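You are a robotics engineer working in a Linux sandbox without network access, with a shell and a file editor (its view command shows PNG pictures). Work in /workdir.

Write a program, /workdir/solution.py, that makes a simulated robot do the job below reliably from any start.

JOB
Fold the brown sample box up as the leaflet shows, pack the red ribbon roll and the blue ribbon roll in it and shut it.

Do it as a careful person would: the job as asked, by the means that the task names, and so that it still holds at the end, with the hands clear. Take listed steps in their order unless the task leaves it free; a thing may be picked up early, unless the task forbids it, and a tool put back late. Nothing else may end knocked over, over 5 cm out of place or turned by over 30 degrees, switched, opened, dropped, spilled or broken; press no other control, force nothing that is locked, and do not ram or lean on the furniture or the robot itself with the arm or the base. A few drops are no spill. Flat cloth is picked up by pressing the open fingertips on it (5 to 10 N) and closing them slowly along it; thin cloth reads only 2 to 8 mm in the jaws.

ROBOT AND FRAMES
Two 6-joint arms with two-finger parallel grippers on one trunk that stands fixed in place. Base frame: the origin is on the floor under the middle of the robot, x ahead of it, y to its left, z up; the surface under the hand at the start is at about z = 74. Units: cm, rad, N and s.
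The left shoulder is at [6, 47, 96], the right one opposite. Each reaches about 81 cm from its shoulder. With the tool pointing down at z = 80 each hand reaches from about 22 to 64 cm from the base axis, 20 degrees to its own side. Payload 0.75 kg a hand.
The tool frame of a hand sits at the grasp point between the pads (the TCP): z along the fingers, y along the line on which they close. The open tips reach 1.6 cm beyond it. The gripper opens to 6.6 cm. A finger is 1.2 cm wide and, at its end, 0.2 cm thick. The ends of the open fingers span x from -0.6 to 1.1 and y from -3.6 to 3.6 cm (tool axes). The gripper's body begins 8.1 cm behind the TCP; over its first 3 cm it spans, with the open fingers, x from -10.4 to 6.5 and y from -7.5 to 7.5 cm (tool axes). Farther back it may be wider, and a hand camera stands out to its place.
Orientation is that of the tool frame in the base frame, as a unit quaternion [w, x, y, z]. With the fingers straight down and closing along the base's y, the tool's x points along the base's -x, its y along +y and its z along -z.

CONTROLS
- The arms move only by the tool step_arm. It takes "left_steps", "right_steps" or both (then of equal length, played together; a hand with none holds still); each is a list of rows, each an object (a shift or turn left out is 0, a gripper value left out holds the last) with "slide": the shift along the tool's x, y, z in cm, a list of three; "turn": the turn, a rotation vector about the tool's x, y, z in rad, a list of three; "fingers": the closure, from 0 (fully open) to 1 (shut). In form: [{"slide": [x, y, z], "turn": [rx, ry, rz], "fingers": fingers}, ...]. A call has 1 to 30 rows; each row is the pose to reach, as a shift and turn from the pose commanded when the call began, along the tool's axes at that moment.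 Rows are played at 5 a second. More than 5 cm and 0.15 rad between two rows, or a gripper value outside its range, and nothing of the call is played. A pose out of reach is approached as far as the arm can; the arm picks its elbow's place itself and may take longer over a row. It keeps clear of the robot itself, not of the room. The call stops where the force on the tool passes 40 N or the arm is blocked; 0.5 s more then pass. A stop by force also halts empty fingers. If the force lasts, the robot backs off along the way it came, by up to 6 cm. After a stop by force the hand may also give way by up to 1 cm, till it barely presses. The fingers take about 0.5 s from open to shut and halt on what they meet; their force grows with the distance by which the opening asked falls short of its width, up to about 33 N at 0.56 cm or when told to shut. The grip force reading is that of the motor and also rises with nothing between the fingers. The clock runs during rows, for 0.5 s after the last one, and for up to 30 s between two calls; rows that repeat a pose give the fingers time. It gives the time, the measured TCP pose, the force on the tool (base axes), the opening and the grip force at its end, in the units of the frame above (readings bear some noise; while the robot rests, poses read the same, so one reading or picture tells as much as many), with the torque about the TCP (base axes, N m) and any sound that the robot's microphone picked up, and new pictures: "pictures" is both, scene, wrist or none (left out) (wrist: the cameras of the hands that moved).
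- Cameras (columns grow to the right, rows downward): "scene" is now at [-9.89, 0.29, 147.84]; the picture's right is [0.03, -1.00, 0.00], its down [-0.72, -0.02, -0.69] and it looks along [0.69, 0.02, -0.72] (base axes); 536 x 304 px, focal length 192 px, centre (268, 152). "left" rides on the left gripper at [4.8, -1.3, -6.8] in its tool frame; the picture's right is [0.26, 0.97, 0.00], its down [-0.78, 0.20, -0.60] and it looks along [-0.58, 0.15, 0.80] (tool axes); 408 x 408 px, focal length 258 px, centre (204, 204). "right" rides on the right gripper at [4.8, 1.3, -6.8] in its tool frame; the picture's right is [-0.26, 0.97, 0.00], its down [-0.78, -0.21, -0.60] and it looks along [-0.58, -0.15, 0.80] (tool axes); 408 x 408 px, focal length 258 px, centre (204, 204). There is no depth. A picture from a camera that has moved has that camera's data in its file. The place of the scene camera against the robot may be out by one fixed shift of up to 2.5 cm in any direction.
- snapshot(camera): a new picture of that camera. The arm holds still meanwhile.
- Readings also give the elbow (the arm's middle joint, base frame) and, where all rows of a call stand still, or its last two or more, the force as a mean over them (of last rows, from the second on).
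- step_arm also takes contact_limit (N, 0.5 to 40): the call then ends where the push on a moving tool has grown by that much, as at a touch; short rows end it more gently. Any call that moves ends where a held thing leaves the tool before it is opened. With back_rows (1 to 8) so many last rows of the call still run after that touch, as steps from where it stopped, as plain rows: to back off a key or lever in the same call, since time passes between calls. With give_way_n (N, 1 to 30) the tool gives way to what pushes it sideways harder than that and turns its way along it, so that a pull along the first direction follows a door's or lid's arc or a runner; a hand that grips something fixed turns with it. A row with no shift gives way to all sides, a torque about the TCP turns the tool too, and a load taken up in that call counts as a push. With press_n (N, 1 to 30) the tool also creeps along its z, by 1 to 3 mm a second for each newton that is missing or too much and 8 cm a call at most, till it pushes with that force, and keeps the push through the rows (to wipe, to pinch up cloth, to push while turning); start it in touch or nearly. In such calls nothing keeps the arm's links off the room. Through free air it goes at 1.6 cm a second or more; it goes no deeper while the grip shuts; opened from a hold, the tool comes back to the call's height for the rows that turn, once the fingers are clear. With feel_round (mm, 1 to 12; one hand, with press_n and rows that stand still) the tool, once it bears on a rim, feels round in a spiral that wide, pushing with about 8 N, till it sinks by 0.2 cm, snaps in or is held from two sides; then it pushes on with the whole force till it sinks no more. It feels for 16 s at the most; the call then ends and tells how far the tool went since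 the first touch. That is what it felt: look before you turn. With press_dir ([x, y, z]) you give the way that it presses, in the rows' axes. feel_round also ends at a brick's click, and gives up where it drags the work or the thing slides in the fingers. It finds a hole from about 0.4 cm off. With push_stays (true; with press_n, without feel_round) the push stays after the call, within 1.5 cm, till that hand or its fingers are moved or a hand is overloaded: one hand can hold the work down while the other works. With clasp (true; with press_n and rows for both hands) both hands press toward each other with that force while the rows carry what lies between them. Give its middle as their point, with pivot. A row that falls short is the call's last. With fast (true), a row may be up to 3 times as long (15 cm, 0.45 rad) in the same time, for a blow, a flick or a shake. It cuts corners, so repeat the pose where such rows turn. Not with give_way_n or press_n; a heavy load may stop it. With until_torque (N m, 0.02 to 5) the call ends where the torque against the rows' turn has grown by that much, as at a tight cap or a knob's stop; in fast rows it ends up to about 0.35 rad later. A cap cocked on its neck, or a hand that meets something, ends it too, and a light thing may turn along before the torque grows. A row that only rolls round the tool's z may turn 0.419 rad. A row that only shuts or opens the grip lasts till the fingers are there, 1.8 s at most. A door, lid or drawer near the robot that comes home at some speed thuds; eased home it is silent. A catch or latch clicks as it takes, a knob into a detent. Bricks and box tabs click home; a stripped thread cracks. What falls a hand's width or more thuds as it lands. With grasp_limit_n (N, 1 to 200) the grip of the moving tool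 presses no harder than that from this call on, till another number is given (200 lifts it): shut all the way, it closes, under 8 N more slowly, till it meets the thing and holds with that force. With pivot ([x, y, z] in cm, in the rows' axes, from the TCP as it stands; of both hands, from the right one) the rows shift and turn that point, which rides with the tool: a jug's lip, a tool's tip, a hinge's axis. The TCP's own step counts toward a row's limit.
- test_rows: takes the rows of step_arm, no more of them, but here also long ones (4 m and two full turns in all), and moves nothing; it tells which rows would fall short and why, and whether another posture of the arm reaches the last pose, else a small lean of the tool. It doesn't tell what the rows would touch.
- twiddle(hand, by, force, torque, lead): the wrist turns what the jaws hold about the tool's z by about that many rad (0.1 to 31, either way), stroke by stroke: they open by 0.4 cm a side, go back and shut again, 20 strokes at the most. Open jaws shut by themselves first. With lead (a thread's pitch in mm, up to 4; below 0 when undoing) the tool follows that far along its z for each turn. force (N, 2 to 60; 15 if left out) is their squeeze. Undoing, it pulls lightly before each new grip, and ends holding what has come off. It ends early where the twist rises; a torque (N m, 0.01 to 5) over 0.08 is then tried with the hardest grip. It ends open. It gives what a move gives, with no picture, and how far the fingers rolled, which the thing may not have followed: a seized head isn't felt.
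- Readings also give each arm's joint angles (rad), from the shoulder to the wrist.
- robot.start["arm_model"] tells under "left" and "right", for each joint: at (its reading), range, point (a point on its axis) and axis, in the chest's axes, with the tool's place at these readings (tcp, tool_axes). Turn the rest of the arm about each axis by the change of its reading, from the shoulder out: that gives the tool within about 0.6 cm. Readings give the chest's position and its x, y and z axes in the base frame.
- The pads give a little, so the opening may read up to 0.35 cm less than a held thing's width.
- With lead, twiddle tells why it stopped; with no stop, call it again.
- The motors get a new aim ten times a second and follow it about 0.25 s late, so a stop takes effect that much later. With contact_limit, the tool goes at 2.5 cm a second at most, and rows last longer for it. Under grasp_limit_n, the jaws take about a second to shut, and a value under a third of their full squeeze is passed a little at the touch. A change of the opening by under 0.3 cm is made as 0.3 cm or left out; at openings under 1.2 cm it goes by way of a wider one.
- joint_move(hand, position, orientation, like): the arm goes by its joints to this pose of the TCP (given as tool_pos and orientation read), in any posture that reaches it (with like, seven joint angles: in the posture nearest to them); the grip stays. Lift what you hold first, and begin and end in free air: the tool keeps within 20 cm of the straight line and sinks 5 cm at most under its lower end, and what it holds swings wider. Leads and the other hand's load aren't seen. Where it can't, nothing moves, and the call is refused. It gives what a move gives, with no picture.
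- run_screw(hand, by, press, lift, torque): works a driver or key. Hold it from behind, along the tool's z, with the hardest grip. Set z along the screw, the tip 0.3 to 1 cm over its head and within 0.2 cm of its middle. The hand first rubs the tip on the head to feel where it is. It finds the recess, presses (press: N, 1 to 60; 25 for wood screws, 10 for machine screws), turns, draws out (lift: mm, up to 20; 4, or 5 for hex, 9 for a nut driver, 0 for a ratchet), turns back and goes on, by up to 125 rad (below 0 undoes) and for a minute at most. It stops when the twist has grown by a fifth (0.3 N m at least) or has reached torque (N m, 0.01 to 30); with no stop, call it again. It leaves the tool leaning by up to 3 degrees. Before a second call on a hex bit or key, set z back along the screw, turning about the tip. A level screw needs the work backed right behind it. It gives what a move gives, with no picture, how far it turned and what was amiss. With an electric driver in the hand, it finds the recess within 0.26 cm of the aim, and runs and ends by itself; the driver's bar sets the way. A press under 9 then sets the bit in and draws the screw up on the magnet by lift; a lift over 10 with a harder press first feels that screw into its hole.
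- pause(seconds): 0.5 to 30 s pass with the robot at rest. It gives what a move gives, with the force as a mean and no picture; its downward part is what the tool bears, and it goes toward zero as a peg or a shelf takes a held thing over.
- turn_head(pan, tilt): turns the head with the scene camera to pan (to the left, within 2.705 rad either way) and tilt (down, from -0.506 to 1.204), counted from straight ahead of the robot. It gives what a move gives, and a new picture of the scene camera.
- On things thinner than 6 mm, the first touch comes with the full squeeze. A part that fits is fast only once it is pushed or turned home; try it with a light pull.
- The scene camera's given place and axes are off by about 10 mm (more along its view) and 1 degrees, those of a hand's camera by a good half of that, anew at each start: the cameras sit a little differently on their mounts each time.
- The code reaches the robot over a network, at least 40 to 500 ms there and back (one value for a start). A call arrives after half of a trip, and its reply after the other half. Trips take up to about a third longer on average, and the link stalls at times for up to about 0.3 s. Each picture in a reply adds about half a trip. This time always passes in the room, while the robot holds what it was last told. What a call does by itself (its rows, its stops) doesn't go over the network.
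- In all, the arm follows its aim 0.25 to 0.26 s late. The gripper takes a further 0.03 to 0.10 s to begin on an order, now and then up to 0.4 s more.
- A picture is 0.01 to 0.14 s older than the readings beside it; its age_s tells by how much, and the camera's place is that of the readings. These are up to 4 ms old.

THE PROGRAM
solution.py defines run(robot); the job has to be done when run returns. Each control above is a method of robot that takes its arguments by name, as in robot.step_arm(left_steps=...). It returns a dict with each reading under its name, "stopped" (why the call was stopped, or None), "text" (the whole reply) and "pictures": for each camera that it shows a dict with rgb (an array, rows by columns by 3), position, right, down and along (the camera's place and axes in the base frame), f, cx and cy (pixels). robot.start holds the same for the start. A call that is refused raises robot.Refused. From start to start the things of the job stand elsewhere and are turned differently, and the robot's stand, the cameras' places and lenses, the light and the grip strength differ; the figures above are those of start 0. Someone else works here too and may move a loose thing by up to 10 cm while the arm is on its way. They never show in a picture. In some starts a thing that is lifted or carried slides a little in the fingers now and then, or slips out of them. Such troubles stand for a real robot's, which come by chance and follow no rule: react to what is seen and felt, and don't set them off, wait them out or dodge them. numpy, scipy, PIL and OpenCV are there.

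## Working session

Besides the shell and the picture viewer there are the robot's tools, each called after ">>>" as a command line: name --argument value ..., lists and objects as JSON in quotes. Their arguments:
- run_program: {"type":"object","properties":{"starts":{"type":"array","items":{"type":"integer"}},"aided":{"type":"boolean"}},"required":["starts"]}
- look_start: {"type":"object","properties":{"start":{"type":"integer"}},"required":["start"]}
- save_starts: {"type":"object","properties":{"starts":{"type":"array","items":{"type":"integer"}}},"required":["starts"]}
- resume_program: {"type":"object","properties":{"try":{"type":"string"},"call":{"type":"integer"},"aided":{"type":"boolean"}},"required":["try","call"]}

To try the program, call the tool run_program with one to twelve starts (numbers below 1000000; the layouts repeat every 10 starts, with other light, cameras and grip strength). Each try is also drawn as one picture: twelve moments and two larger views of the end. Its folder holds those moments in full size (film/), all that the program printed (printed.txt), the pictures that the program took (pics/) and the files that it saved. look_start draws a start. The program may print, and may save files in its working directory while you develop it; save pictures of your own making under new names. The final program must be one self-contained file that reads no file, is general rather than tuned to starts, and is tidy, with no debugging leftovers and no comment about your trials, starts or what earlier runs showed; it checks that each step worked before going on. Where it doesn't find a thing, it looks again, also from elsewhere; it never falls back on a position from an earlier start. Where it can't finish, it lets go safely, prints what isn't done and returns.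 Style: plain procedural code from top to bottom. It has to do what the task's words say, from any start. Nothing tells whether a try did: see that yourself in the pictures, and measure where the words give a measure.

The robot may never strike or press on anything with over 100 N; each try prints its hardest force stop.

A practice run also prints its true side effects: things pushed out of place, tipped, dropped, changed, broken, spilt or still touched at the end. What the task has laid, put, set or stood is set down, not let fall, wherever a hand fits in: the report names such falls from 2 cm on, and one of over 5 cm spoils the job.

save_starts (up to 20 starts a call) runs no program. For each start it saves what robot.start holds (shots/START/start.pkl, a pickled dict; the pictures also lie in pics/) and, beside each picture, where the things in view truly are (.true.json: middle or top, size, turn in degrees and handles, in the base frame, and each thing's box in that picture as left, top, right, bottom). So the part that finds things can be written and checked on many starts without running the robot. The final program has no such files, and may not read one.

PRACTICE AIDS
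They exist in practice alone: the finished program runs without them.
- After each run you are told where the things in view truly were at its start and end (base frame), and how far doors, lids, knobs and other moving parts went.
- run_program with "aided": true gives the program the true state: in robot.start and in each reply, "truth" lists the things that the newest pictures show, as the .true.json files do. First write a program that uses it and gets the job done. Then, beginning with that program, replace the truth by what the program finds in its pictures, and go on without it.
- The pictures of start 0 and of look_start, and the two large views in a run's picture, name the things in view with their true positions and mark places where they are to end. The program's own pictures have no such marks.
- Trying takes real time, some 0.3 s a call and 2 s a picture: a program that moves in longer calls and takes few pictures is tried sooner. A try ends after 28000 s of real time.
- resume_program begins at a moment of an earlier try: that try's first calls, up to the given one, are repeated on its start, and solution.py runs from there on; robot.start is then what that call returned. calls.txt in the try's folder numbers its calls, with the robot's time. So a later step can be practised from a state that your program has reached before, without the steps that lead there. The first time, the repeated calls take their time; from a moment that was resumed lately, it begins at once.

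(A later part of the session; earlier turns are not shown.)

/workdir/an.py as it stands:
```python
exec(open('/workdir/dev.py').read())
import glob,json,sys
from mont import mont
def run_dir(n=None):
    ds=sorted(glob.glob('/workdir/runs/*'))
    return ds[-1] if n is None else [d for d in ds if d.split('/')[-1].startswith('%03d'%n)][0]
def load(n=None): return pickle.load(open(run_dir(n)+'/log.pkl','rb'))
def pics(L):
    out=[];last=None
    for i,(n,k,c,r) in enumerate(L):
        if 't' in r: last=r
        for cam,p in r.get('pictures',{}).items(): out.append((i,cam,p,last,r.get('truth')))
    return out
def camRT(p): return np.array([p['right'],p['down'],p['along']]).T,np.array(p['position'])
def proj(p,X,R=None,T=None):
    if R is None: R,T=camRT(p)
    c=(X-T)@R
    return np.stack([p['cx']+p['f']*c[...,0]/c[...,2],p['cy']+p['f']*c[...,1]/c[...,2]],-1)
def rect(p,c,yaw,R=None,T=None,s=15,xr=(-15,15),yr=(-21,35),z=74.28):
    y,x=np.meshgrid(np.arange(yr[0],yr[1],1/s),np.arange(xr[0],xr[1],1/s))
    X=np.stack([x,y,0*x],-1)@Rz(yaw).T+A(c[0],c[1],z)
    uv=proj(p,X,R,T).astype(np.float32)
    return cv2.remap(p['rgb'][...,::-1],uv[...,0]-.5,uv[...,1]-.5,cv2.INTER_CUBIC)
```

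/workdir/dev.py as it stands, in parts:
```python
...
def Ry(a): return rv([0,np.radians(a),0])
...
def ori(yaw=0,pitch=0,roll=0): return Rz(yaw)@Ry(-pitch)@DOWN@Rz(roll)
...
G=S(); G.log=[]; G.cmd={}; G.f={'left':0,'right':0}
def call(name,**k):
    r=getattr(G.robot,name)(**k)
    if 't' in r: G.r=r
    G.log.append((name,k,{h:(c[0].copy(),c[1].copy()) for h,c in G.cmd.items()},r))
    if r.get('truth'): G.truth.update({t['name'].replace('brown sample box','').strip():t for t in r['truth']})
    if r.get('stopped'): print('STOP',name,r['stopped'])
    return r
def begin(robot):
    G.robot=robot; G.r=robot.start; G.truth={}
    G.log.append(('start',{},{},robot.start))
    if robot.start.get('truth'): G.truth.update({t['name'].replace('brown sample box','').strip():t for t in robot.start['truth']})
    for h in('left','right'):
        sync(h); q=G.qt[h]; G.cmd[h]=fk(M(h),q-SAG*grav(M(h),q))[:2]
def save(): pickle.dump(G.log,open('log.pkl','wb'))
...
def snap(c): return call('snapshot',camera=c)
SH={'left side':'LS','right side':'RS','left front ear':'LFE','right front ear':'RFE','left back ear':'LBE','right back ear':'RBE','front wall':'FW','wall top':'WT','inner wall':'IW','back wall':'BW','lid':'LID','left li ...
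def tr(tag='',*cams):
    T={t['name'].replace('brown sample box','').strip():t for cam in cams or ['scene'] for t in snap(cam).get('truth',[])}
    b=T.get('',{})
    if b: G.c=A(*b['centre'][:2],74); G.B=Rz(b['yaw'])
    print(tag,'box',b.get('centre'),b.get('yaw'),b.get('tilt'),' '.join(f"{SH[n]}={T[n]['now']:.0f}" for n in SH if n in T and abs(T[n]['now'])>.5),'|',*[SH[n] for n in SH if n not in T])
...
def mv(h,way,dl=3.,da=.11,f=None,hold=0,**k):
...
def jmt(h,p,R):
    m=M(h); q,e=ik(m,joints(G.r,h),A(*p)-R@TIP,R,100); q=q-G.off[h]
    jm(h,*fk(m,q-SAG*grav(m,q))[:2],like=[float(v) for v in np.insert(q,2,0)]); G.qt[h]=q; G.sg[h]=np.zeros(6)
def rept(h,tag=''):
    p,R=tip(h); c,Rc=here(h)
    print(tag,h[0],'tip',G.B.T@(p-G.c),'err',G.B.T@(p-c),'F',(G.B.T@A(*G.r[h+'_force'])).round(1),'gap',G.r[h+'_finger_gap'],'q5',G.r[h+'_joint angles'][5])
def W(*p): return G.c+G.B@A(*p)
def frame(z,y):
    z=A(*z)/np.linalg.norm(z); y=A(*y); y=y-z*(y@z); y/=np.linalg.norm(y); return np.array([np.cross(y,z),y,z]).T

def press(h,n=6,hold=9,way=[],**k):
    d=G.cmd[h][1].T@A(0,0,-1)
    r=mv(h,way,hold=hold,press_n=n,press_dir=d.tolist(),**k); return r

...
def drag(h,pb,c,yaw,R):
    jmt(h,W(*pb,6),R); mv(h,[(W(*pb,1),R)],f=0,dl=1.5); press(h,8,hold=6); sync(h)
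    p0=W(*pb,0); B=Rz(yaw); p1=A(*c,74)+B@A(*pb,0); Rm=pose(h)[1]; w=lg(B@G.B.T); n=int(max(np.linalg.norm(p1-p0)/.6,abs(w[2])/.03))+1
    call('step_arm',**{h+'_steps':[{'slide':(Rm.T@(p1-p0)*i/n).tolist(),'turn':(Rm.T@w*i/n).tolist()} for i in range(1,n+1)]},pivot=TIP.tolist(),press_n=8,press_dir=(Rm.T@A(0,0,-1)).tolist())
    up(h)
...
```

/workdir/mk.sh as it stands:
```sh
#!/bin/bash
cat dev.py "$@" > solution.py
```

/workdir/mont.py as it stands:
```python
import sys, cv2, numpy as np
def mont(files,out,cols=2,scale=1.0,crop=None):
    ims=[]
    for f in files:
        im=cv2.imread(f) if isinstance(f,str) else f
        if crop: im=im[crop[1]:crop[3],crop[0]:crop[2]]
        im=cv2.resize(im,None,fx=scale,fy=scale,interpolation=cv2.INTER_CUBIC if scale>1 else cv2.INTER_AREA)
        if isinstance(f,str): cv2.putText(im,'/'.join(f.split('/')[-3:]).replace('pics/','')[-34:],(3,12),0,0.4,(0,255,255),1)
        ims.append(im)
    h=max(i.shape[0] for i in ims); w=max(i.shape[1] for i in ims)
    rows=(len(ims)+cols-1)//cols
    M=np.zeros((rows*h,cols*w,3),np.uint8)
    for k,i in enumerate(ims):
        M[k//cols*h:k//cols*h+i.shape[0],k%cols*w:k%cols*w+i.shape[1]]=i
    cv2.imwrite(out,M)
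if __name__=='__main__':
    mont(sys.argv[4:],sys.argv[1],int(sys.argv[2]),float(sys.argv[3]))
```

>>> resume_program --try "019_start1" --call 56 --aided true

```text
start 1: the program ran to its end; ended at 229 s after 46 calls; force stops 0; side effects: none; picture: runs/021_start1/film.png
truly, at the start (base frame, cm): brown sample box middle [45.9, 3.9, 74.1], turned -178.0 degrees; ribbon roll middle [35.3, 30.0, 74.9], turned -91.0 degrees; brown sample box inside top [45.9, 3.8, 74.3], turned -178.0 degrees; ribbon roll middle [47.2, 32.2, 74.9], turned -73.0 degrees; brown sample box right front ear middle [35.4, 14.3, 74.1], turned to -0.0 degrees (shut 90.0, open 0.0); brown sample box inner wall middle [45.3, 20.1, 74.1], turned to 0.0 degrees (shut 90.0, open 0.0); brown sample box wall top middle [45.4, 17.3, 74.1], turned to -0.0 degrees (shut 90.0, open 0.0); brown sample box front wall middle [45.5, 14.6, 74.1], turned to -0.0 degrees (shut 90.0, open 0.0); brown sample box lid flap middle [47.2, -26.4, 74.1], turned to 0.0 degrees (shut 90.0, open 0.0); brown sample box right side middle [35.8, 3.5, 74.1], turned to -0.0 degrees (shut 90.0, open 0.0); brown sample box left front ear middle [55.6, 15.1, 74.1], turned to -0.0 degrees (shut 90.0, open 0.0); loom cam middle [45.8, -99.5, 74.6], turned 25.0 degrees
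truly, at the end (base frame, cm): brown sample box middle [35.8, -2.6, 74.2], turned -177.0 degrees; ribbon roll middle [35.3, 30.0, 74.9], turned -91.0 degrees; brown sample box inside top [35.8, -2.8, 74.3], turned -177.0 degrees; brown sample box right side middle [26.1, -3.2, 75.6], turned to 36.6 degrees (shut 90.0, open 0.0); brown sample box right front ear middle [25.6, 7.6, 75.6], turned to 0.0 degrees (shut 90.0, open 0.0); brown sample box right back ear middle [26.7, -13.7, 75.6], turned to 0.1 degrees (shut 90.0, open 0.0); brown sample box front wall middle [35.2, 8.0, 74.2], turned to 0.0 degrees (shut 90.0, open 0.0); brown sample box wall top middle [35.0, 10.8, 74.2], turned to -0.0 degrees (shut 90.0, open 0.0); brown sample box back wall middle [36.3, -13.3, 74.2], turned to -0.0 degrees (shut 90.0, open 0.0); brown sample box inner wall middle [34.9, 13.5, 74.2], turned to -0.0 degrees (shut 90.0, open 0.0); brown sample box left side middle [45.9, -2.1, 74.2], turned to 0.3 degrees (shut 90.0, open 0.0); brown sample box right lid wing middle [27.8, -24.1, 74.2], turned to 0.2 degrees (shut 90.0, open 0.0); brown sample box left back ear middle [46.4, -12.7, 74.2], turned to 0.3 degrees (shut 90.0, open 0.0); brown sample box lid middle [36.8, -23.3, 74.1], turned to 0.0 degrees (shut 90.0, open 0.0); brown sample box lid flap middle [37.4, -33.0, 74.1], turned to -0.0 degrees (shut 90.0, open 0.0); brown sample box left lid wing middle [45.9, -23.2, 74.2], turned to 0.1 degrees (shut 90.0, open 0.0)
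truly, parts that move: brown sample box right front ear turns from 90 (shut) to 0 (open) degrees: -0 at the start, -0 to 0.2 on the way, 0 at the end; brown sample box inner wall turns from 90 (shut) to 0 (open) degrees: 0 at the start, 0 to 0 on the way, -0 at the end; brown sample box wall top turns from 90 (shut) to 0 (open) degrees: -0 at the start, -0.1 to -0 on the way, -0 at the end; brown sample box front wall turns from 90 (shut) to 0 (open) degrees: -0 at the start, -0 to 0.4 on the way, 0 at the end; brown sample box lid flap turns from 90 (shut) to 0 (open) degrees: 0 at the start, 0 to 0 on the way, -0 at the end; brown sample box right side turns from 90 (shut) to 0 (open) degrees: -0 at the start, -0 to 72.9 on the way, 36.6 at the end; brown sample box left front ear turns from 90 (shut) to 0 (open) degrees: -0 at the start, -0 to 0.4 on the way, 0.2 at the end; brown sample box back wall turns from 90 (shut) to 0 (open) degrees: 0 at the start, 0 to 0.3 on the way, -0 at the end
start box [38.2, -2.7, 74.1] -176.0 0 RS=20 | LW FL
('pinch', 5) t-0.5 g 4.78 7.2 F15 M-0.35 ang 19.7
('pinch', 10) t-0.6 g 4.78 10.0 F26 M-0.39 ang 19.6
('pinch', 16) t-0.8 g 4.62 15.2 F27 M-0.47 ang 19.5
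('pinch', 25) t-0.8 g 4.35 22.5 F27 M-0.47 ang 20.0
roll t29.6 g 4.33 22.2 F27 M-0.56 ang 50.5
free t-1.2 g 5.47 0.1 F20 M-0.45 ang 21.3
('pinch', 5) t-1.7 g 4.35 7.2 F29 M-0.44 ang 21.3
('pinch', 10) t-1.9 g 4.35 9.6 F25 M-0.41 ang 21.3
('pinch', 16) t-1.7 g 4.35 16.6 F27 M-0.53 ang 21.4
('pinch', 25) t-1.9 g 4.3 25.7 F26 M-0.43 ang 21.5
roll t28.3 g 4.17 21.5 F26 M-0.58 ang 52.5
free t-0.9 g 5.35 0.0 F19 M-0.46 ang 22.6
('pinch', 5) t-1.6 g 4.3 6.0 F29 M-0.58 ang 22.6
('pinch', 10) t-1.6 g 4.3 9.8 F26 M-0.52 ang 22.6
('pinch', 16) t-1.6 g 4.25 15.1 F26 M-0.52 ang 22.7
('pinch', 25) t-1.6 g 4.17 24.0 F26 M-0.56 ang 23.2
roll t28.6 g 4.15 22.8 F27 M-0.58 ang 53.7
free t-0.8 g 5.35 0.0 F19 M-0.48 ang 24.0
('pinch', 5) t-1.5 g 4.25 6.9 F26 M-0.55 ang 24.4
('pinch', 10) t-1.4 g 4.25 9.1 F28 M-0.68 ang 24.5
('pinch', 16) t-1.5 g 4.22 15.5 F26 M-0.52 ang 24.5
('pinch', 25) t-1.5 g 4.15 24.5 F26 M-0.74 ang 25.0
roll t28.7 g 4.08 21.2 F28 M-0.61 ang 56.3
free t-1.1 g 5.28 0.0 F20 M-0.52 ang 25.2
over t19.7 g 4.0 19.2 F19 M-0.59 ang 47.4
free t0.6 g 4.0 18.9 F17 M-0.28 ang 28.6
shut t0.3 g 3.77 22.8 F19 M-0.44 ang 29.7
over t29.9 g 3.7 19.9 F24 M-0.69 ang 60.1
free t0.1 g 3.67 13.2 F19 M-0.37 ang 31.1
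shut t-0.0 g 3.55 22.1 F20 M-0.50 ang 31.7
over t40.1 g 3.45 19.2 F26 M-0.56 ang 72.9
free t-0.2 g 3.6 10.6 F24 M-0.46 ang 33.6
shut t-0.5 g 3.52 24.6 F22 M-0.61 ang 33.6
free box [35.8, -2.6, 74.2] -177.0 0 RS=37 | LW FL
```

```bash
cd /workdir
cat > e7.py <<'EOF'
def ang(name,cam):
    T={SH.get(t['name'].replace('brown sample box','').strip()):t for t in snap(cam).get('truth',[])}
    if None in T and 'centre' in T[None]: pass
    return T.get(name,{}).get('now')
def run(robot):
    begin(robot)
    try:
        tr('start','left')
        jmt('left',(35,25,98),ori(-45,0))
        drag('right',(-3,5),(42,0),183,ori(60,25)); tr('dragged')
        h='right'; R=ori(60,30)
        jmt(h,W(-3,6,4),R); mv(h,[(W(-3,6,1.2),R)],f=1,dl=1.5); press(h,15,push_stays=True); tr('held')
        h='left'; R=G.B@Ry(10)@frame((0,.25,-1),(0,-1,0)); print(G.B.T@R)
        def c(a,r=4): return W(7.6+r*np.cos(np.radians(a))+.7,-4,.15+r*np.sin(np.radians(a))),R
        jmt(h,W(14.5,-4,9),R); mv(h,[(W(14.5,-4,1.5),R)],f=1)
        for top in (90,110,130,150,165):
            mv(h,[c(a) for a in range(25,top+1,5)],dl=1); rept(h); a=ang('RS',h)
            mv(h,[c(a) for a in range(top,20,-10)]+[(W(14,-4,2),R)],dl=1); print(top,a,ang('RS',h))
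        tr('end')
    finally: save()
EOF
./mk.sh e7.py; wc -l runs/021_start1/calls.txt
```

```text
102 runs/021_start1/calls.txt
```

>>> resume_program --try "021_start1" --call 102 --aided true

```text
start 1: the program ran to its end; ended at 302 s after 37 calls; force stops 0; side effects: wj box is still touched; picture: runs/022_start1/film.png
truly, at the start (base frame, cm): brown sample box middle [45.9, 3.9, 74.1], turned -178.0 degrees; ribbon roll middle [35.3, 30.0, 74.9], turned -91.0 degrees; brown sample box inside top [45.9, 3.8, 74.3], turned -178.0 degrees; ribbon roll middle [47.2, 32.2, 74.9], turned -73.0 degrees; brown sample box right front ear middle [35.4, 14.3, 74.1], turned to -0.0 degrees (shut 90.0, open 0.0); brown sample box inner wall middle [45.3, 20.1, 74.1], turned to 0.0 degrees (shut 90.0, open 0.0); brown sample box wall top middle [45.4, 17.3, 74.1], turned to -0.0 degrees (shut 90.0, open 0.0); brown sample box front wall middle [45.5, 14.6, 74.1], turned to -0.0 degrees (shut 90.0, open 0.0); brown sample box lid flap middle [47.2, -26.4, 74.1], turned to 0.0 degrees (shut 90.0, open 0.0); brown sample box right side middle [35.8, 3.5, 74.1], turned to -0.0 degrees (shut 90.0, open 0.0); brown sample box left front ear middle [55.6, 15.1, 74.1], turned to -0.0 degrees (shut 90.0, open 0.0); loom cam middle [45.8, -99.5, 74.6], turned 25.0 degrees
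truly, at the end (base frame, cm): brown sample box middle [43.8, 1.3, 74.1], turned 173.0 degrees; ribbon roll middle [35.3, 30.0, 74.9], turned -91.0 degrees; brown sample box inside top [43.8, 1.1, 74.3], turned 173.0 degrees; brown sample box back wall middle [42.5, -9.3, 74.1], turned to 0.2 degrees (shut 90.0, open 0.0); brown sample box right side middle [35.0, 2.3, 76.3], turned to 61.8 degrees (shut 90.0, open 0.0); brown sample box left back ear middle [52.6, -10.4, 74.2], turned to 0.3 degrees (shut 90.0, open 0.0); brown sample box left side middle [53.8, 0.1, 74.2], turned to 0.3 degrees (shut 90.0, open 0.0); brown sample box lid middle [41.3, -19.3, 74.2], turned to -0.2 degrees (shut 90.0, open 0.0); brown sample box front wall middle [45.1, 11.8, 74.2], turned to 0.6 degrees (shut 90.0, open 0.0); brown sample box left lid wing middle [50.3, -20.7, 74.2], turned to 0.1 degrees (shut 90.0, open 0.0); brown sample box left front ear middle [55.1, 10.7, 74.2], turned to 0.2 degrees (shut 90.0, open 0.0); brown sample box right lid wing middle [32.3, -18.5, 74.2], turned to 0.2 degrees (shut 90.0, open 0.0); brown sample box wall top middle [45.4, 14.6, 74.2], turned to -0.0 degrees (shut 90.0, open 0.0); brown sample box inner wall middle [45.7, 17.3, 74.2], turned to -0.0 degrees (shut 90.0, open 0.0); brown sample box lid flap middle [40.2, -28.9, 74.2], turned to 0.0 degrees (shut 90.0, open 0.0); box leaflet middle [75.4, 0.4, 87.3], turned -85.0 degrees
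truly, parts that move: brown sample box right front ear turns from 90 (shut) to 0 (open) degrees: -0 at the start, -0 to 0.2 on the way, 0 at the end; brown sample box inner wall turns from 90 (shut) to 0 (open) degrees: 0 at the start, 0 to 0 on the way, -0 at the end; brown sample box wall top turns from 90 (shut) to 0 (open) degrees: -0 at the start, -0.1 to -0 on the way, -0 at the end; brown sample box front wall turns from 90 (shut) to 0 (open) degrees: -0 at the start, -0 to 0.7 on the way, 0.6 at the end; brown sample box lid flap turns from 90 (shut) to 0 (open) degrees: 0 at the start, 0 to 0 on the way, 0 at the end; brown sample box right side turns from 90 (shut) to 0 (open) degrees: -0 at the start, -0 to 111.8 on the way, 61.8 at the end; brown sample box left front ear turns from 90 (shut) to 0 (open) degrees: -0 at the start, -0 to 0.3 on the way, 0.2 at the end; brown sample box right back ear turns from 90 (shut) to 0 (open) degrees: 0.3 at the start, 0.1 to 0.3 on the way, 0.1 at the end
start box [35.8, -2.6, 74.2] -177.0 0 RS=37 | LW
dragged box [40.8, 0.4, 74.1] -179.0 0 RS=36 | IW FL
held box [41.8, 0.9, 74.1] -179.0 0 RS=36 | IW FL
[[ 0.98 -0.04 -0.17]
 [ 0.   -0.97  0.24]
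 [-0.17 -0.24 -0.96]]
 l tip [ 8.9  -3.99  4.18] err [0.6  0.01 0.03] F [  8.8 -10.3   6.3] gap 0.0 q5 0.553
90 82.4 37.9
 l tip [ 7.72 -3.6   4.02] err [0.79 0.4  0.11] F [ 6.6 -5.6  3.2] gap 0.0 q5 0.557
110 96.6 43.5
 l tip [ 7.14 -3.36  3.15] err [ 1.41  0.64 -0.07] F [ 9.7 -6.3  2.8] gap 0.0 q5 0.564
130 102.8 55.2
 l tip [ 6.48 -3.02  2.14] err [ 1.64  0.98 -0.01] F [10.7 -6.2  5.7] gap 0.0 q5 0.546
150 111.8 60.7
 l tip [ 6.17 -2.97  1.19] err [1.74 1.03 0.  ] F [10.4 -6.6  4.6] gap 0.0 q5 0.532
165 100.6 61.8
end box [43.8, 1.3, 74.1] 173.0 0 RS=62 | RFE FW WT
```

```bash
cd /workdir; cat runs/022_start1/calls.txt | tail -4; cat > e7.py <<'EOF'
def ang(name,cam):
    T={SH.get(t['name'].replace('brown sample box','').strip()):t for t in snap(cam).get('truth',[])}
    return T.get(name,{}).get('now')
def run(robot):
    begin(robot)
    try:
        tr('start','left'); G.f={'left':1,'right':1}
        h='left'; R=G.B@Ry(10)@frame((0,.25,-1),(0,-1,0))
        for x,z in ((3,3.6),(1.5,2.8),(1.5,1.8),(1.5,.9)):
            tr('',h)
            mv(h,[(W(12,-4,4.1),R),(W(4,-4,4.1),R),(W(x,-4,z),R)],dl=1); rept(h); a=ang('RS',h)
            mv(h,[(W(4,-4,7),R),(W(12,-4,7),R)],dl=1.5); print(x,z,a,ang('RS',h))
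        tr('end')
    finally: save()
EOF
./mk.sh e7.py
```

```text
136 297.1 s snapshot
137 301.6 s step_arm
138 301.9 s snapshot
139 302.2 s snapshot
```

>>> resume_program --try "022_start1" --call 139 --aided true

```text
start 1: the program ran to its end; ended at 335 s after 22 calls; force stops 0; side effects: wj box is still touched; picture: runs/023_start1/film.png
truly, at the start (base frame, cm): brown sample box middle [45.9, 3.9, 74.1], turned -178.0 degrees; ribbon roll middle [35.3, 30.0, 74.9], turned -91.0 degrees; brown sample box inside top [45.9, 3.8, 74.3], turned -178.0 degrees; ribbon roll middle [47.2, 32.2, 74.9], turned -73.0 degrees; brown sample box right front ear middle [35.4, 14.3, 74.1], turned to -0.0 degrees (shut 90.0, open 0.0); brown sample box inner wall middle [45.3, 20.1, 74.1], turned to 0.0 degrees (shut 90.0, open 0.0); brown sample box wall top middle [45.4, 17.3, 74.1], turned to -0.0 degrees (shut 90.0, open 0.0); brown sample box front wall middle [45.5, 14.6, 74.1], turned to -0.0 degrees (shut 90.0, open 0.0); brown sample box lid flap middle [47.2, -26.4, 74.1], turned to 0.0 degrees (shut 90.0, open 0.0); brown sample box right side middle [35.8, 3.5, 74.1], turned to -0.0 degrees (shut 90.0, open 0.0); brown sample box left front ear middle [55.6, 15.1, 74.1], turned to -0.0 degrees (shut 90.0, open 0.0); loom cam middle [45.8, -99.5, 74.6], turned 25.0 degrees
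truly, at the end (base frame, cm): brown sample box middle [43.8, 1.3, 74.1], turned 173.0 degrees; ribbon roll middle [35.3, 30.0, 74.9], turned -91.0 degrees; brown sample box inside top [43.8, 1.1, 74.3], turned 173.0 degrees; ribbon roll middle [47.2, 32.2, 74.9], turned -73.0 degrees; brown sample box back wall middle [42.5, -9.3, 74.2], turned to 0.2 degrees (shut 90.0, open 0.0); brown sample box right side middle [35.2, 2.3, 76.4], turned to 64.7 degrees (shut 90.0, open 0.0); brown sample box left back ear middle [52.6, -10.4, 74.2], turned to 0.3 degrees (shut 90.0, open 0.0); brown sample box right front ear middle [36.4, 13.0, 76.4], turned to 0.0 degrees (shut 90.0, open 0.0); brown sample box left side middle [53.8, 0.1, 74.2], turned to 0.3 degrees (shut 90.0, open 0.0); brown sample box right back ear middle [33.9, -8.2, 76.4], turned to 0.1 degrees (shut 90.0, open 0.0); brown sample box lid middle [41.3, -19.3, 74.2], turned to -0.2 degrees (shut 90.0, open 0.0); brown sample box front wall middle [45.1, 11.9, 74.2], turned to 0.5 degrees (shut 90.0, open 0.0); brown sample box left lid wing middle [50.3, -20.7, 74.2], turned to 0.1 degrees (shut 90.0, open 0.0); brown sample box wall top middle [45.4, 14.6, 74.2], turned to -0.0 degrees (shut 90.0, open 0.0); brown sample box left front ear middle [55.1, 10.8, 74.2], turned to 0.2 degrees (shut 90.0, open 0.0); brown sample box inner wall middle [45.7, 17.4, 74.2], turned to -0.0 degrees (shut 90.0, open 0.0)
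truly, parts that move: brown sample box right front ear turns from 90 (shut) to 0 (open) degrees: -0 at the start, -0 to -0 on the way, 0 at the end; brown sample box inner wall turns from 90 (shut) to 0 (open) degrees: 0 at the start, 0 to 0 on the way, -0 at the end; brown sample box wall top turns from 90 (shut) to 0 (open) degrees: -0 at the start, -0 to -0 on the way, -0 at the end; brown sample box front wall turns from 90 (shut) to 0 (open) degrees: -0 at the start, -0 to 0.7 on the way, 0.5 at the end; brown sample box lid flap turns from 90 (shut) to 0 (open) degrees: 0 at the start, 0 to 0 on the way, 0 at the end; brown sample box right side turns from 90 (shut) to 0 (open) degrees: -0 at the start, -0 to 111.8 on the way, 64.7 at the end; brown sample box left front ear turns from 90 (shut) to 0 (open) degrees: -0 at the start, -0 to 0.2 on the way, 0.2 at the end; brown sample box right back ear turns from 90 (shut) to 0 (open) degrees: 0.1 at the start, 0.1 to 0.1 on the way, 0.1 at the end
start box [43.8, 1.3, 74.1] 173.0 0 RS=62 | RFE FW WT
 box [43.8, 1.3, 74.1] 173.0 0 RS=62 | RFE FW WT
 l tip [ 3.24 -3.82  4.01] err [0.24 0.18 0.41] F [ 7.1 -4.7  1.7] gap 0.0 q5 0.649
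3 3.6 63.2 63.2
 box [43.8, 1.3, 74.1] 173.0 0 RS=63 | FL
 l tip [ 1.66 -3.84  3.2 ] err [0.16 0.16 0.4 ] F [ 6.8 -6.1  2. ] gap 0.0 q5 0.668
1.5 2.8 63.9 63.9
 box [43.8, 1.3, 74.1] 173.0 0 RS=64 | FL
 l tip [ 1.66 -3.9   2.09] err [0.16 0.1  0.29] F [ 8.4 -5.1  1.9] gap 0.0 q5 0.642
1.5 1.8 64.4 64.4
 box [43.8, 1.3, 74.1] 173.0 0 RS=64 | FL
 l tip [ 1.42 -3.84  1.48] err [-0.08  0.16  0.58] F [ 5.9 -4.4  3.2] gap 0.0 q5 0.616
1.5 0.9 64.8 64.7
end box [43.8, 1.3, 74.1] 173.0 0 RS=65 | RW FL
```

```bash
cd /workdir; cat > e7.py <<'EOF'
def ang(name,cam):
    T={SH.get(t['name'].replace('brown sample box','').strip()):t for t in snap(cam).get('truth',[])}
    return T.get(name,{}).get('now')
def run(robot):
    begin(robot)
    try:
        tr('start','left'); G.f={'left':1,'right':1}
        h='left'; R=G.B@Ry(10)@frame((0,.25,-1),(0,-1,0))
        mv(h,[(W(13,-4,6),R)])
        for x,z in ((3,3.),(2.3,2.2),(2.5,1.3),(3,.6)):
            tr('',h)
            mv(h,[(W(12.5,-4,3.),R),(W(8,-4,3.5),R),(W(4,-4,3.4),R),(W(x,-4,z),R)],dl=1); rept(h); a=ang('RS',h)
            mv(h,[(W(5,-4,4),R),(W(8,-4,4.5),R),(W(13,-4,4.5),R)],dl=1.5); print(x,z,a,ang('RS',h))
        tr('end')
    finally: save()
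EOF
./mk.sh e7.py
```

```text
(no output)
```

>>> resume_program --try "022_start1" --call 139 --aided true

```text
start 1: the program ran to its end; ended at 335 s after 23 calls; force stops 0; side effects: wj box is still touched; picture: runs/024_start1/film.png
truly, at the start (base frame, cm): brown sample box middle [45.9, 3.9, 74.1], turned -178.0 degrees; ribbon roll middle [35.3, 30.0, 74.9], turned -91.0 degrees; brown sample box inside top [45.9, 3.8, 74.3], turned -178.0 degrees; ribbon roll middle [47.2, 32.2, 74.9], turned -73.0 degrees; brown sample box right front ear middle [35.4, 14.3, 74.1], turned to -0.0 degrees (shut 90.0, open 0.0); brown sample box inner wall middle [45.3, 20.1, 74.1], turned to 0.0 degrees (shut 90.0, open 0.0); brown sample box wall top middle [45.4, 17.3, 74.1], turned to -0.0 degrees (shut 90.0, open 0.0); brown sample box front wall middle [45.5, 14.6, 74.1], turned to -0.0 degrees (shut 90.0, open 0.0); brown sample box lid flap middle [47.2, -26.4, 74.1], turned to 0.0 degrees (shut 90.0, open 0.0); brown sample box right side middle [35.8, 3.5, 74.1], turned to -0.0 degrees (shut 90.0, open 0.0); brown sample box left front ear middle [55.6, 15.1, 74.1], turned to -0.0 degrees (shut 90.0, open 0.0); loom cam middle [45.8, -99.5, 74.6], turned 25.0 degrees
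truly, at the end (base frame, cm): brown sample box middle [44.2, 1.1, 74.1], turned 171.0 degrees; ribbon roll middle [35.3, 30.0, 74.9], turned -91.0 degrees; brown sample box inside top [44.2, 0.9, 74.3], turned 171.0 degrees; ribbon roll middle [47.2, 32.2, 74.9], turned -73.0 degrees; brown sample box back wall middle [42.7, -9.4, 74.2], turned to 0.2 degrees (shut 90.0, open 0.0); brown sample box right side middle [36.3, 2.3, 76.6], turned to 82.0 degrees (shut 90.0, open 0.0); brown sample box right front ear middle [36.2, 12.6, 76.3], turned to -36.1 degrees (shut 90.0, open 0.0); brown sample box left back ear middle [52.7, -10.9, 74.2], turned to 0.3 degrees (shut 90.0, open 0.0); brown sample box left side middle [54.2, -0.4, 74.2], turned to 0.5 degrees (shut 90.0, open 0.0); brown sample box right back ear middle [33.3, -7.4, 76.3], turned to -36.1 degrees (shut 90.0, open 0.0); brown sample box lid middle [41.2, -19.4, 74.2], turned to -0.2 degrees (shut 90.0, open 0.0); brown sample box front wall middle [45.8, 11.6, 74.2], turned to 0.8 degrees (shut 90.0, open 0.0); brown sample box left lid wing middle [50.1, -21.1, 74.2], turned to 0.1 degrees (shut 90.0, open 0.0); brown sample box wall top middle [46.2, 14.4, 74.2], turned to -0.1 degrees (shut 90.0, open 0.0); brown sample box left front ear middle [55.8, 10.2, 74.2], turned to 1.0 degrees (shut 90.0, open 0.0); brown sample box inner wall middle [46.6, 17.1, 74.3], turned to -0.1 degrees (shut 90.0, open 0.0)
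truly, parts that move: brown sample box right front ear turns from 90 (shut) to 0 (open) degrees: -0 at the start, -75 to -0 on the way, -36.1 at the end; brown sample box inner wall turns from 90 (shut) to 0 (open) degrees: 0 at the start, -0.1 to 0 on the way, -0.1 at the end; brown sample box wall top turns from 90 (shut) to 0 (open) degrees: -0 at the start, -0.1 to -0 on the way, -0.1 at the end; brown sample box front wall turns from 90 (shut) to 0 (open) degrees: -0 at the start, -0 to 1.1 on the way, 0.8 at the end; brown sample box lid flap turns from 90 (shut) to 0 (open) degrees: 0 at the start, 0 to 0 on the way, 0 at the end; brown sample box right side turns from 90 (shut) to 0 (open) degrees: -0 at the start, -0 to 160.3 on the way, 82 at the end; brown sample box left front ear turns from 90 (shut) to 0 (open) degrees: -0 at the start, -0 to 1 on the way, 1 at the end; brown sample box back wall turns from 90 (shut) to 0 (open) degrees: 0.2 at the start, 0.1 to 0.2 on the way, 0.2 at the end
start box [43.8, 1.3, 74.1] 173.0 0 RS=62 FW=1 | RFE RBE
 box [43.8, 1.3, 74.1] 173.0 0 RS=62 FW=1 | FL
 l tip [ 3.78 -3.29  3.79] err [0.78 0.71 0.79] F [10.3 -5.1  5.4] gap 0.0 q5 0.641
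3 3.0 136.8 67.1
 box [43.8, 1.3, 74.1] 173.0 0 RS=67 RBE=-1 | RFE
 l tip [ 3.35 -3.02  3.22] err [1.05 0.98 1.02] F [13.8 -7.2 10.9] gap 0.0 q5 0.642
2.3 2.2 144.7 76.1
 box [44.1, 1.2, 74.1] 172.0 0 RS=76 RBE=-8 FW=1 | RFE
 l tip [ 3.39 -2.91  2.81] err [0.89 1.09 1.51] F [15.9 -9.9 17.5] gap 0.0 q5 0.625
2.5 1.3 150.3 78.7
 box [44.2, 1.1, 74.1] 172.0 0 RS=79 RFE=-24 RBE=-24 FW=1 | FL
 l tip [ 3.32 -3.35  1.94] err [0.32 0.65 1.34] F [11.8 -8.6 13.7] gap 0.0 q5 0.602
3 0.6 160.3 82.0
end box [44.2, 1.1, 74.1] 171.0 0 RS=82 LFE=1 RFE=-36 RBE=-36 FW=1 | RW FL
```

```bash
cd /workdir
cat > e7.py <<'EOF'
def ang(name,cam):
    T={SH.get(t['name'].replace('brown sample box','').strip()):t for t in snap(cam).get('truth',[])}
    return T.get(name,{}).get('now')
def run(robot):
    begin(robot)
    try:
        tr('start','left'); G.f={'left':1,'right':1}
        h='left'; R=G.B@Ry(10)@frame((0,.25,-1),(0,-1,0))
        mv(h,[(W(13,-4,6),R)])
        for x,z,n in ((5,3.4,0),(5,3.4,1),(5,3.4,4),(3.8,3.2,0),(3.8,3.2,2)):
            tr('',h)
            mv(h,[(W(12.5,-4,3.),R),(W(8,-4,3.5),R),(W(x,-4,z),R)],dl=1); a=ang('RS',h)
            for i in range(n): call('pause',seconds=15)
            b=ang('RS',h)
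            mv(h,[(W(x+1.5,-4,7),R)],dl=2); c=ang('RS',h); mv(h,[(W(13,-4,7),R)],dl=3); call('pause',seconds=10); print(n,a,b,c,ang('RS',h))
        tr('end')
    finally: save()
EOF
./mk.sh e7.py
```

```text
(no output)
```

>>> resume_program --try "022_start1" --call 139 --aided true

```text
start 1: the program ran to its end; ended at 508 s after 55 calls; force stops 0; side effects: wj box is still touched; picture: runs/025_start1/film.png
truly, at the start (base frame, cm): brown sample box middle [45.9, 3.9, 74.1], turned -178.0 degrees; ribbon roll middle [35.3, 30.0, 74.9], turned -91.0 degrees; brown sample box inside top [45.9, 3.8, 74.3], turned -178.0 degrees; ribbon roll middle [47.2, 32.2, 74.9], turned -73.0 degrees; brown sample box right front ear middle [35.4, 14.3, 74.1], turned to -0.0 degrees (shut 90.0, open 0.0); brown sample box inner wall middle [45.3, 20.1, 74.1], turned to 0.0 degrees (shut 90.0, open 0.0); brown sample box wall top middle [45.4, 17.3, 74.1], turned to -0.0 degrees (shut 90.0, open 0.0); brown sample box front wall middle [45.5, 14.6, 74.1], turned to -0.0 degrees (shut 90.0, open 0.0); brown sample box lid flap middle [47.2, -26.4, 74.1], turned to 0.0 degrees (shut 90.0, open 0.0); brown sample box right side middle [35.8, 3.5, 74.1], turned to -0.0 degrees (shut 90.0, open 0.0); brown sample box left front ear middle [55.6, 15.1, 74.1], turned to -0.0 degrees (shut 90.0, open 0.0); loom cam middle [45.8, -99.5, 74.6], turned 25.0 degrees
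truly, at the end (base frame, cm): brown sample box middle [44.2, 1.3, 74.1], turned 172.0 degrees; ribbon roll middle [35.3, 30.0, 74.9], turned -91.0 degrees; brown sample box inside top [44.1, 1.1, 74.3], turned 172.0 degrees; ribbon roll middle [47.2, 32.2, 74.9], turned -73.0 degrees; brown sample box back wall middle [42.6, -9.2, 74.2], turned to 0.2 degrees (shut 90.0, open 0.0); brown sample box right side middle [36.2, 2.5, 76.6], turned to 82.1 degrees (shut 90.0, open 0.0); brown sample box left back ear middle [52.6, -10.6, 74.2], turned to 0.3 degrees (shut 90.0, open 0.0); brown sample box left side middle [54.2, -0.2, 74.2], turned to 0.3 degrees (shut 90.0, open 0.0); brown sample box right front ear middle [37.8, 13.1, 76.6], turned to -0.6 degrees (shut 90.0, open 0.0); brown sample box right back ear middle [34.7, -8.0, 76.6], turned to -0.6 degrees (shut 90.0, open 0.0); brown sample box lid middle [41.1, -19.2, 74.2], turned to -0.2 degrees (shut 90.0, open 0.0); brown sample box front wall middle [45.7, 11.8, 74.2], turned to 0.2 degrees (shut 90.0, open 0.0); brown sample box left lid wing middle [50.0, -20.8, 74.2], turned to 0.1 degrees (shut 90.0, open 0.0); brown sample box left front ear middle [55.7, 10.5, 74.2], turned to 0.2 degrees (shut 90.0, open 0.0); brown sample box wall top middle [46.1, 14.6, 74.2], turned to -0.0 degrees (shut 90.0, open 0.0); brown sample box right lid wing middle [32.1, -18.2, 74.2], turned to 0.1 degrees (shut 90.0, open 0.0)
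truly, parts that move: brown sample box right front ear turns from 90 (shut) to 0 (open) degrees: -0 at the start, -6.9 to -0 on the way, -0.6 at the end; brown sample box inner wall turns from 90 (shut) to 0 (open) degrees: 0 at the start, 0 to 0 on the way, -0 at the end; brown sample box wall top turns from 90 (shut) to 0 (open) degrees: -0 at the start, -0 to -0 on the way, -0 at the end; brown sample box front wall turns from 90 (shut) to 0 (open) degrees: -0 at the start, -0 to 0.6 on the way, 0.2 at the end; brown sample box lid flap turns from 90 (shut) to 0 (open) degrees: 0 at the start, 0 to 0 on the way, 0 at the end; brown sample box right side turns from 90 (shut) to 0 (open) degrees: -0 at the start, -0 to 137.9 on the way, 82.1 at the end; brown sample box left front ear turns from 90 (shut) to 0 (open) degrees: -0 at the start, -0 to 0.2 on the way, 0.2 at the end; brown sample box back wall turns from 90 (shut) to 0 (open) degrees: 0.2 at the start, 0.1 to 0.2 on the way, 0.2 at the end
start box [43.8, 1.3, 74.1] 173.0 0 RS=62 FW=1 | RFE RBE
 box [43.8, 1.3, 74.1] 173.0 0 RS=62 FW=1 | FL
0 126.8 126.8 68.0 68.0
 box [43.8, 1.3, 74.1] 173.0 0 RS=68 | FL
1 128.1 129.7 76.9 76.8
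 box [43.8, 1.3, 74.1] 173.0 0 RS=77 | FL
4 128.4 131.4 78.1 78.0
 box [43.9, 1.3, 74.1] 173.0 0 RS=78 | FL
0 136.4 136.4 79.5 79.5
 box [43.9, 1.3, 74.1] 173.0 0 RS=80 RFE=-1 RBE=-1 | FL
2 137.2 137.9 82.1 82.1
end box [44.2, 1.3, 74.1] 172.0 0 RS=82 RFE=-1 RBE=-1 | IW FL
```

```bash
cd /workdir
python3 - <<'EOF'
exec(open('an.py').read())
L=load(20)
for n,k,c,r in L[4:7]:
    print(n,{a:b for a,b in k.items() if 'steps' not in a}); print(r['text'][:900]); print(list(r.keys()))
L=load(7); P=[p for p in pics(L) if p[1]=='left'][-6:]
mont([p[2]['rgb'][...,::-1].copy() for p in P[:3]],'v/m.png',3,1.2)
EOF
```

```text
step_arm {'press_n': 8, 'press_dir': [0.19881586593007275, -0.12196319071466688, 0.9724182390130147]}
t: 19.6
left_tool_pos: [30.14, 33.07, 102.1]
left_orientation: [-0.006, 0.002, 1.0, 0.005]
left_force: [1.4, -0.3, 0.3]
left_mean force: [0.99, -0.44, 0.32]
left_moment: [-0.01, 0.06, 0.0]
left_finger_gap: 6.6
left_grip_force: 0.1
left_joint angles: [0.524, -0.244, 0.0, 1.965, 0.0, 1.438, 0.52]
left_elbow: [4.69, 47.7, 126.47]
right_tool_pos: [49.08, -5.29, 76.27]
right_orientation: [-0.016, 0.718, -0.687, -0.115]
right_force: [-0.6, -0.9, 10.8]
right_mean force: [-5.18, -4.08, 8.98]
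right_moment: [-0.3, -0.15, -0.22]
right_finger_gap: 5.9
right_grip_force: 0.1
right_joint angles: [0.693, 1.21, 0.0, 0.541, 0.236, 1.391, -0.967]
right_elbow: [29.21, -27.79, 101.12]
right joints allow a turn about the tool's z of: [4.014, -2.094]
chest position: [-0.02, 0.0, 95.98]
chest axes: [[1.0, 0.0, 0.0003], [0.0, 1.0, 0.0001], [-0.0003, -0.0001, 1.0]]
head pan, tilt: [0.03, 0.915]
['stopped', 'text', 't', 'left_tool_pos', 'left_orientation', 'left_force', 'left_mean force', 'left_moment', 'left_finger_gap', 'left_grip_force', 'left_joint angles', 'left_elbow', 'right_tool_pos', 'right_orientation', 'right_force', 'right_mean force', 'right_moment', 'right_finger_gap', 'right_grip_force', 'right_joint angles', 'right_elbow', "right joints allow a turn about the tool's z of", 'chest position', 'chest axes', 'head pan, tilt', 'truth', 'pictures']
step_arm {'pivot': [0.39, 0, 1.6], 'press_n': 17, 'press_dir': [0.18694191857131157, -0.1349026048628636, 0.9730642354346867]}
t: 21.1
left_tool_pos: [30.15, 33.07, 102.1]
left_orientation: [-0.006, 0.002, 1.0, 0.005]
left_force: [0.0, 0.3, 0.4]
left_mean force: [0.19, 0.06, 0.38]
left_moment: [0.03, 0.04, 0.01]
left_finger_gap: 6.6
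left_grip_force: 0.0
left_joint angles: [0.524, -0.244, 0.0, 1.965, -0.002, 1.438, 0.52]
left_elbow: [4.69, 47.7, 126.47]
right_tool_pos: [49.16, -5.31, 76.24]
right_orientation: [-0.018, 0.717, -0.687, -0.116]
right_force: [-14.2, -11.3, 19.5]
right_mean force: [-8.69, -7.44, 16.39]
right_moment: [-0.39, -0.33, -0.3]
right_finger_gap: 5.83
right_grip_force: 0.1
right_joint angles: [0.691, 1.21, 0.0, 0.539, 0.237, 1.389, -0.967]
right_elbow: [29.2, -27.79, 100.99]
right joints allow a turn about the tool's z of: [4.014, -2.094]
chest position: [-0.03, 0.0, 95.98]
chest axes: [[1.0, 0.0, 0.0005], [0.0, 1.0, 0.0001], [-0.0005, -0.0001, 1.0]]
head pan, tilt: [0.03, 0.915]
['stopped', 'text', 't', 'left_tool_pos', 'left_orientation', 'left_force', 'left_mean force', 'left_moment', 'left_finger_gap', 'left_grip_force', 'left_joint angles', 'left_elbow', 'right_tool_pos', 'right_orientation', 'right_force', 'right_mean force', 'right_moment', 'right_finger_gap', 'right_grip_force', 'right_joint angles', 'right_elbow', "right joints allow a turn about the tool's z of", 'chest position', 'chest axes', 'head pan, tilt', 'truth', 'pictures']
step_arm {'pivot': [0.39, 0, 1.6], 'press_n': 26, 'press_dir': [0.19110695932741106, -0.13359364217003158, 0.9724355345565983]}
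t: 22.9
left_tool_pos: [30.15, 33.06, 102.1]
left_orientation: [-0.006, 0.002, 1.0, 0.005]
left_force: [0.1, 0.5, 0.5]
left_mean force: [-0.01, 0.14, 0.11]
left_moment: [-0.03, 0.07, -0.03]
left_finger_gap: 6.6
left_grip_force: 0.0
left_joint angles: [0.524, -0.244, 0.0, 1.965, -0.002, 1.438, 0.52]
left_elbow: [4.69, 47.7, 126.47]
right_tool_pos: [49.2, -5.31, 76.2]
right_orientation: [-0.023, 0.715, -0.689, -0.115]
right_force: [-6.8, -6.8, 26.9]
right_mean force: [-5.1, -5.21, 25.02]
right_moment: [-0.61, -0.3, -0.44]
right_finger_gap: 5.72
right_grip_force: 0.1
right_joint angles: [0.691, 1.192, 0.0, 0.578, 0.239, 1.358, -0.967]
right_elbow: [29.19, -27.78, 101.61]
right hand out of reach, approached as far as the arm can: row 5 (row 5: joint 2 at its end (1 is at the shoulder); short by 0.0 cm and 0.0 rad)
right joints allow a turn about the tool's z of: [0.0, -1.92]
chest position: 
['stopped', 'text', 't', 'left_tool_pos', 'left_orientation', 'left_force', 'left_mean force', 'left_moment', 'left_finger_gap', 'left_grip_force', 'left_joint angles', 'left_elbow', 'right_tool_pos', 'right_orientation', 'right_force', 'right_mean force', 'right_moment', 'right_finger_gap', 'right_grip_force', 'right_joint angles', 'right_elbow', 'right hand out of reach, approached as far as the arm can', "right joints allow a turn about the tool's z of", 'chest position', 'chest axes', 'head pan, tilt', 'truth', 'pictures']
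```

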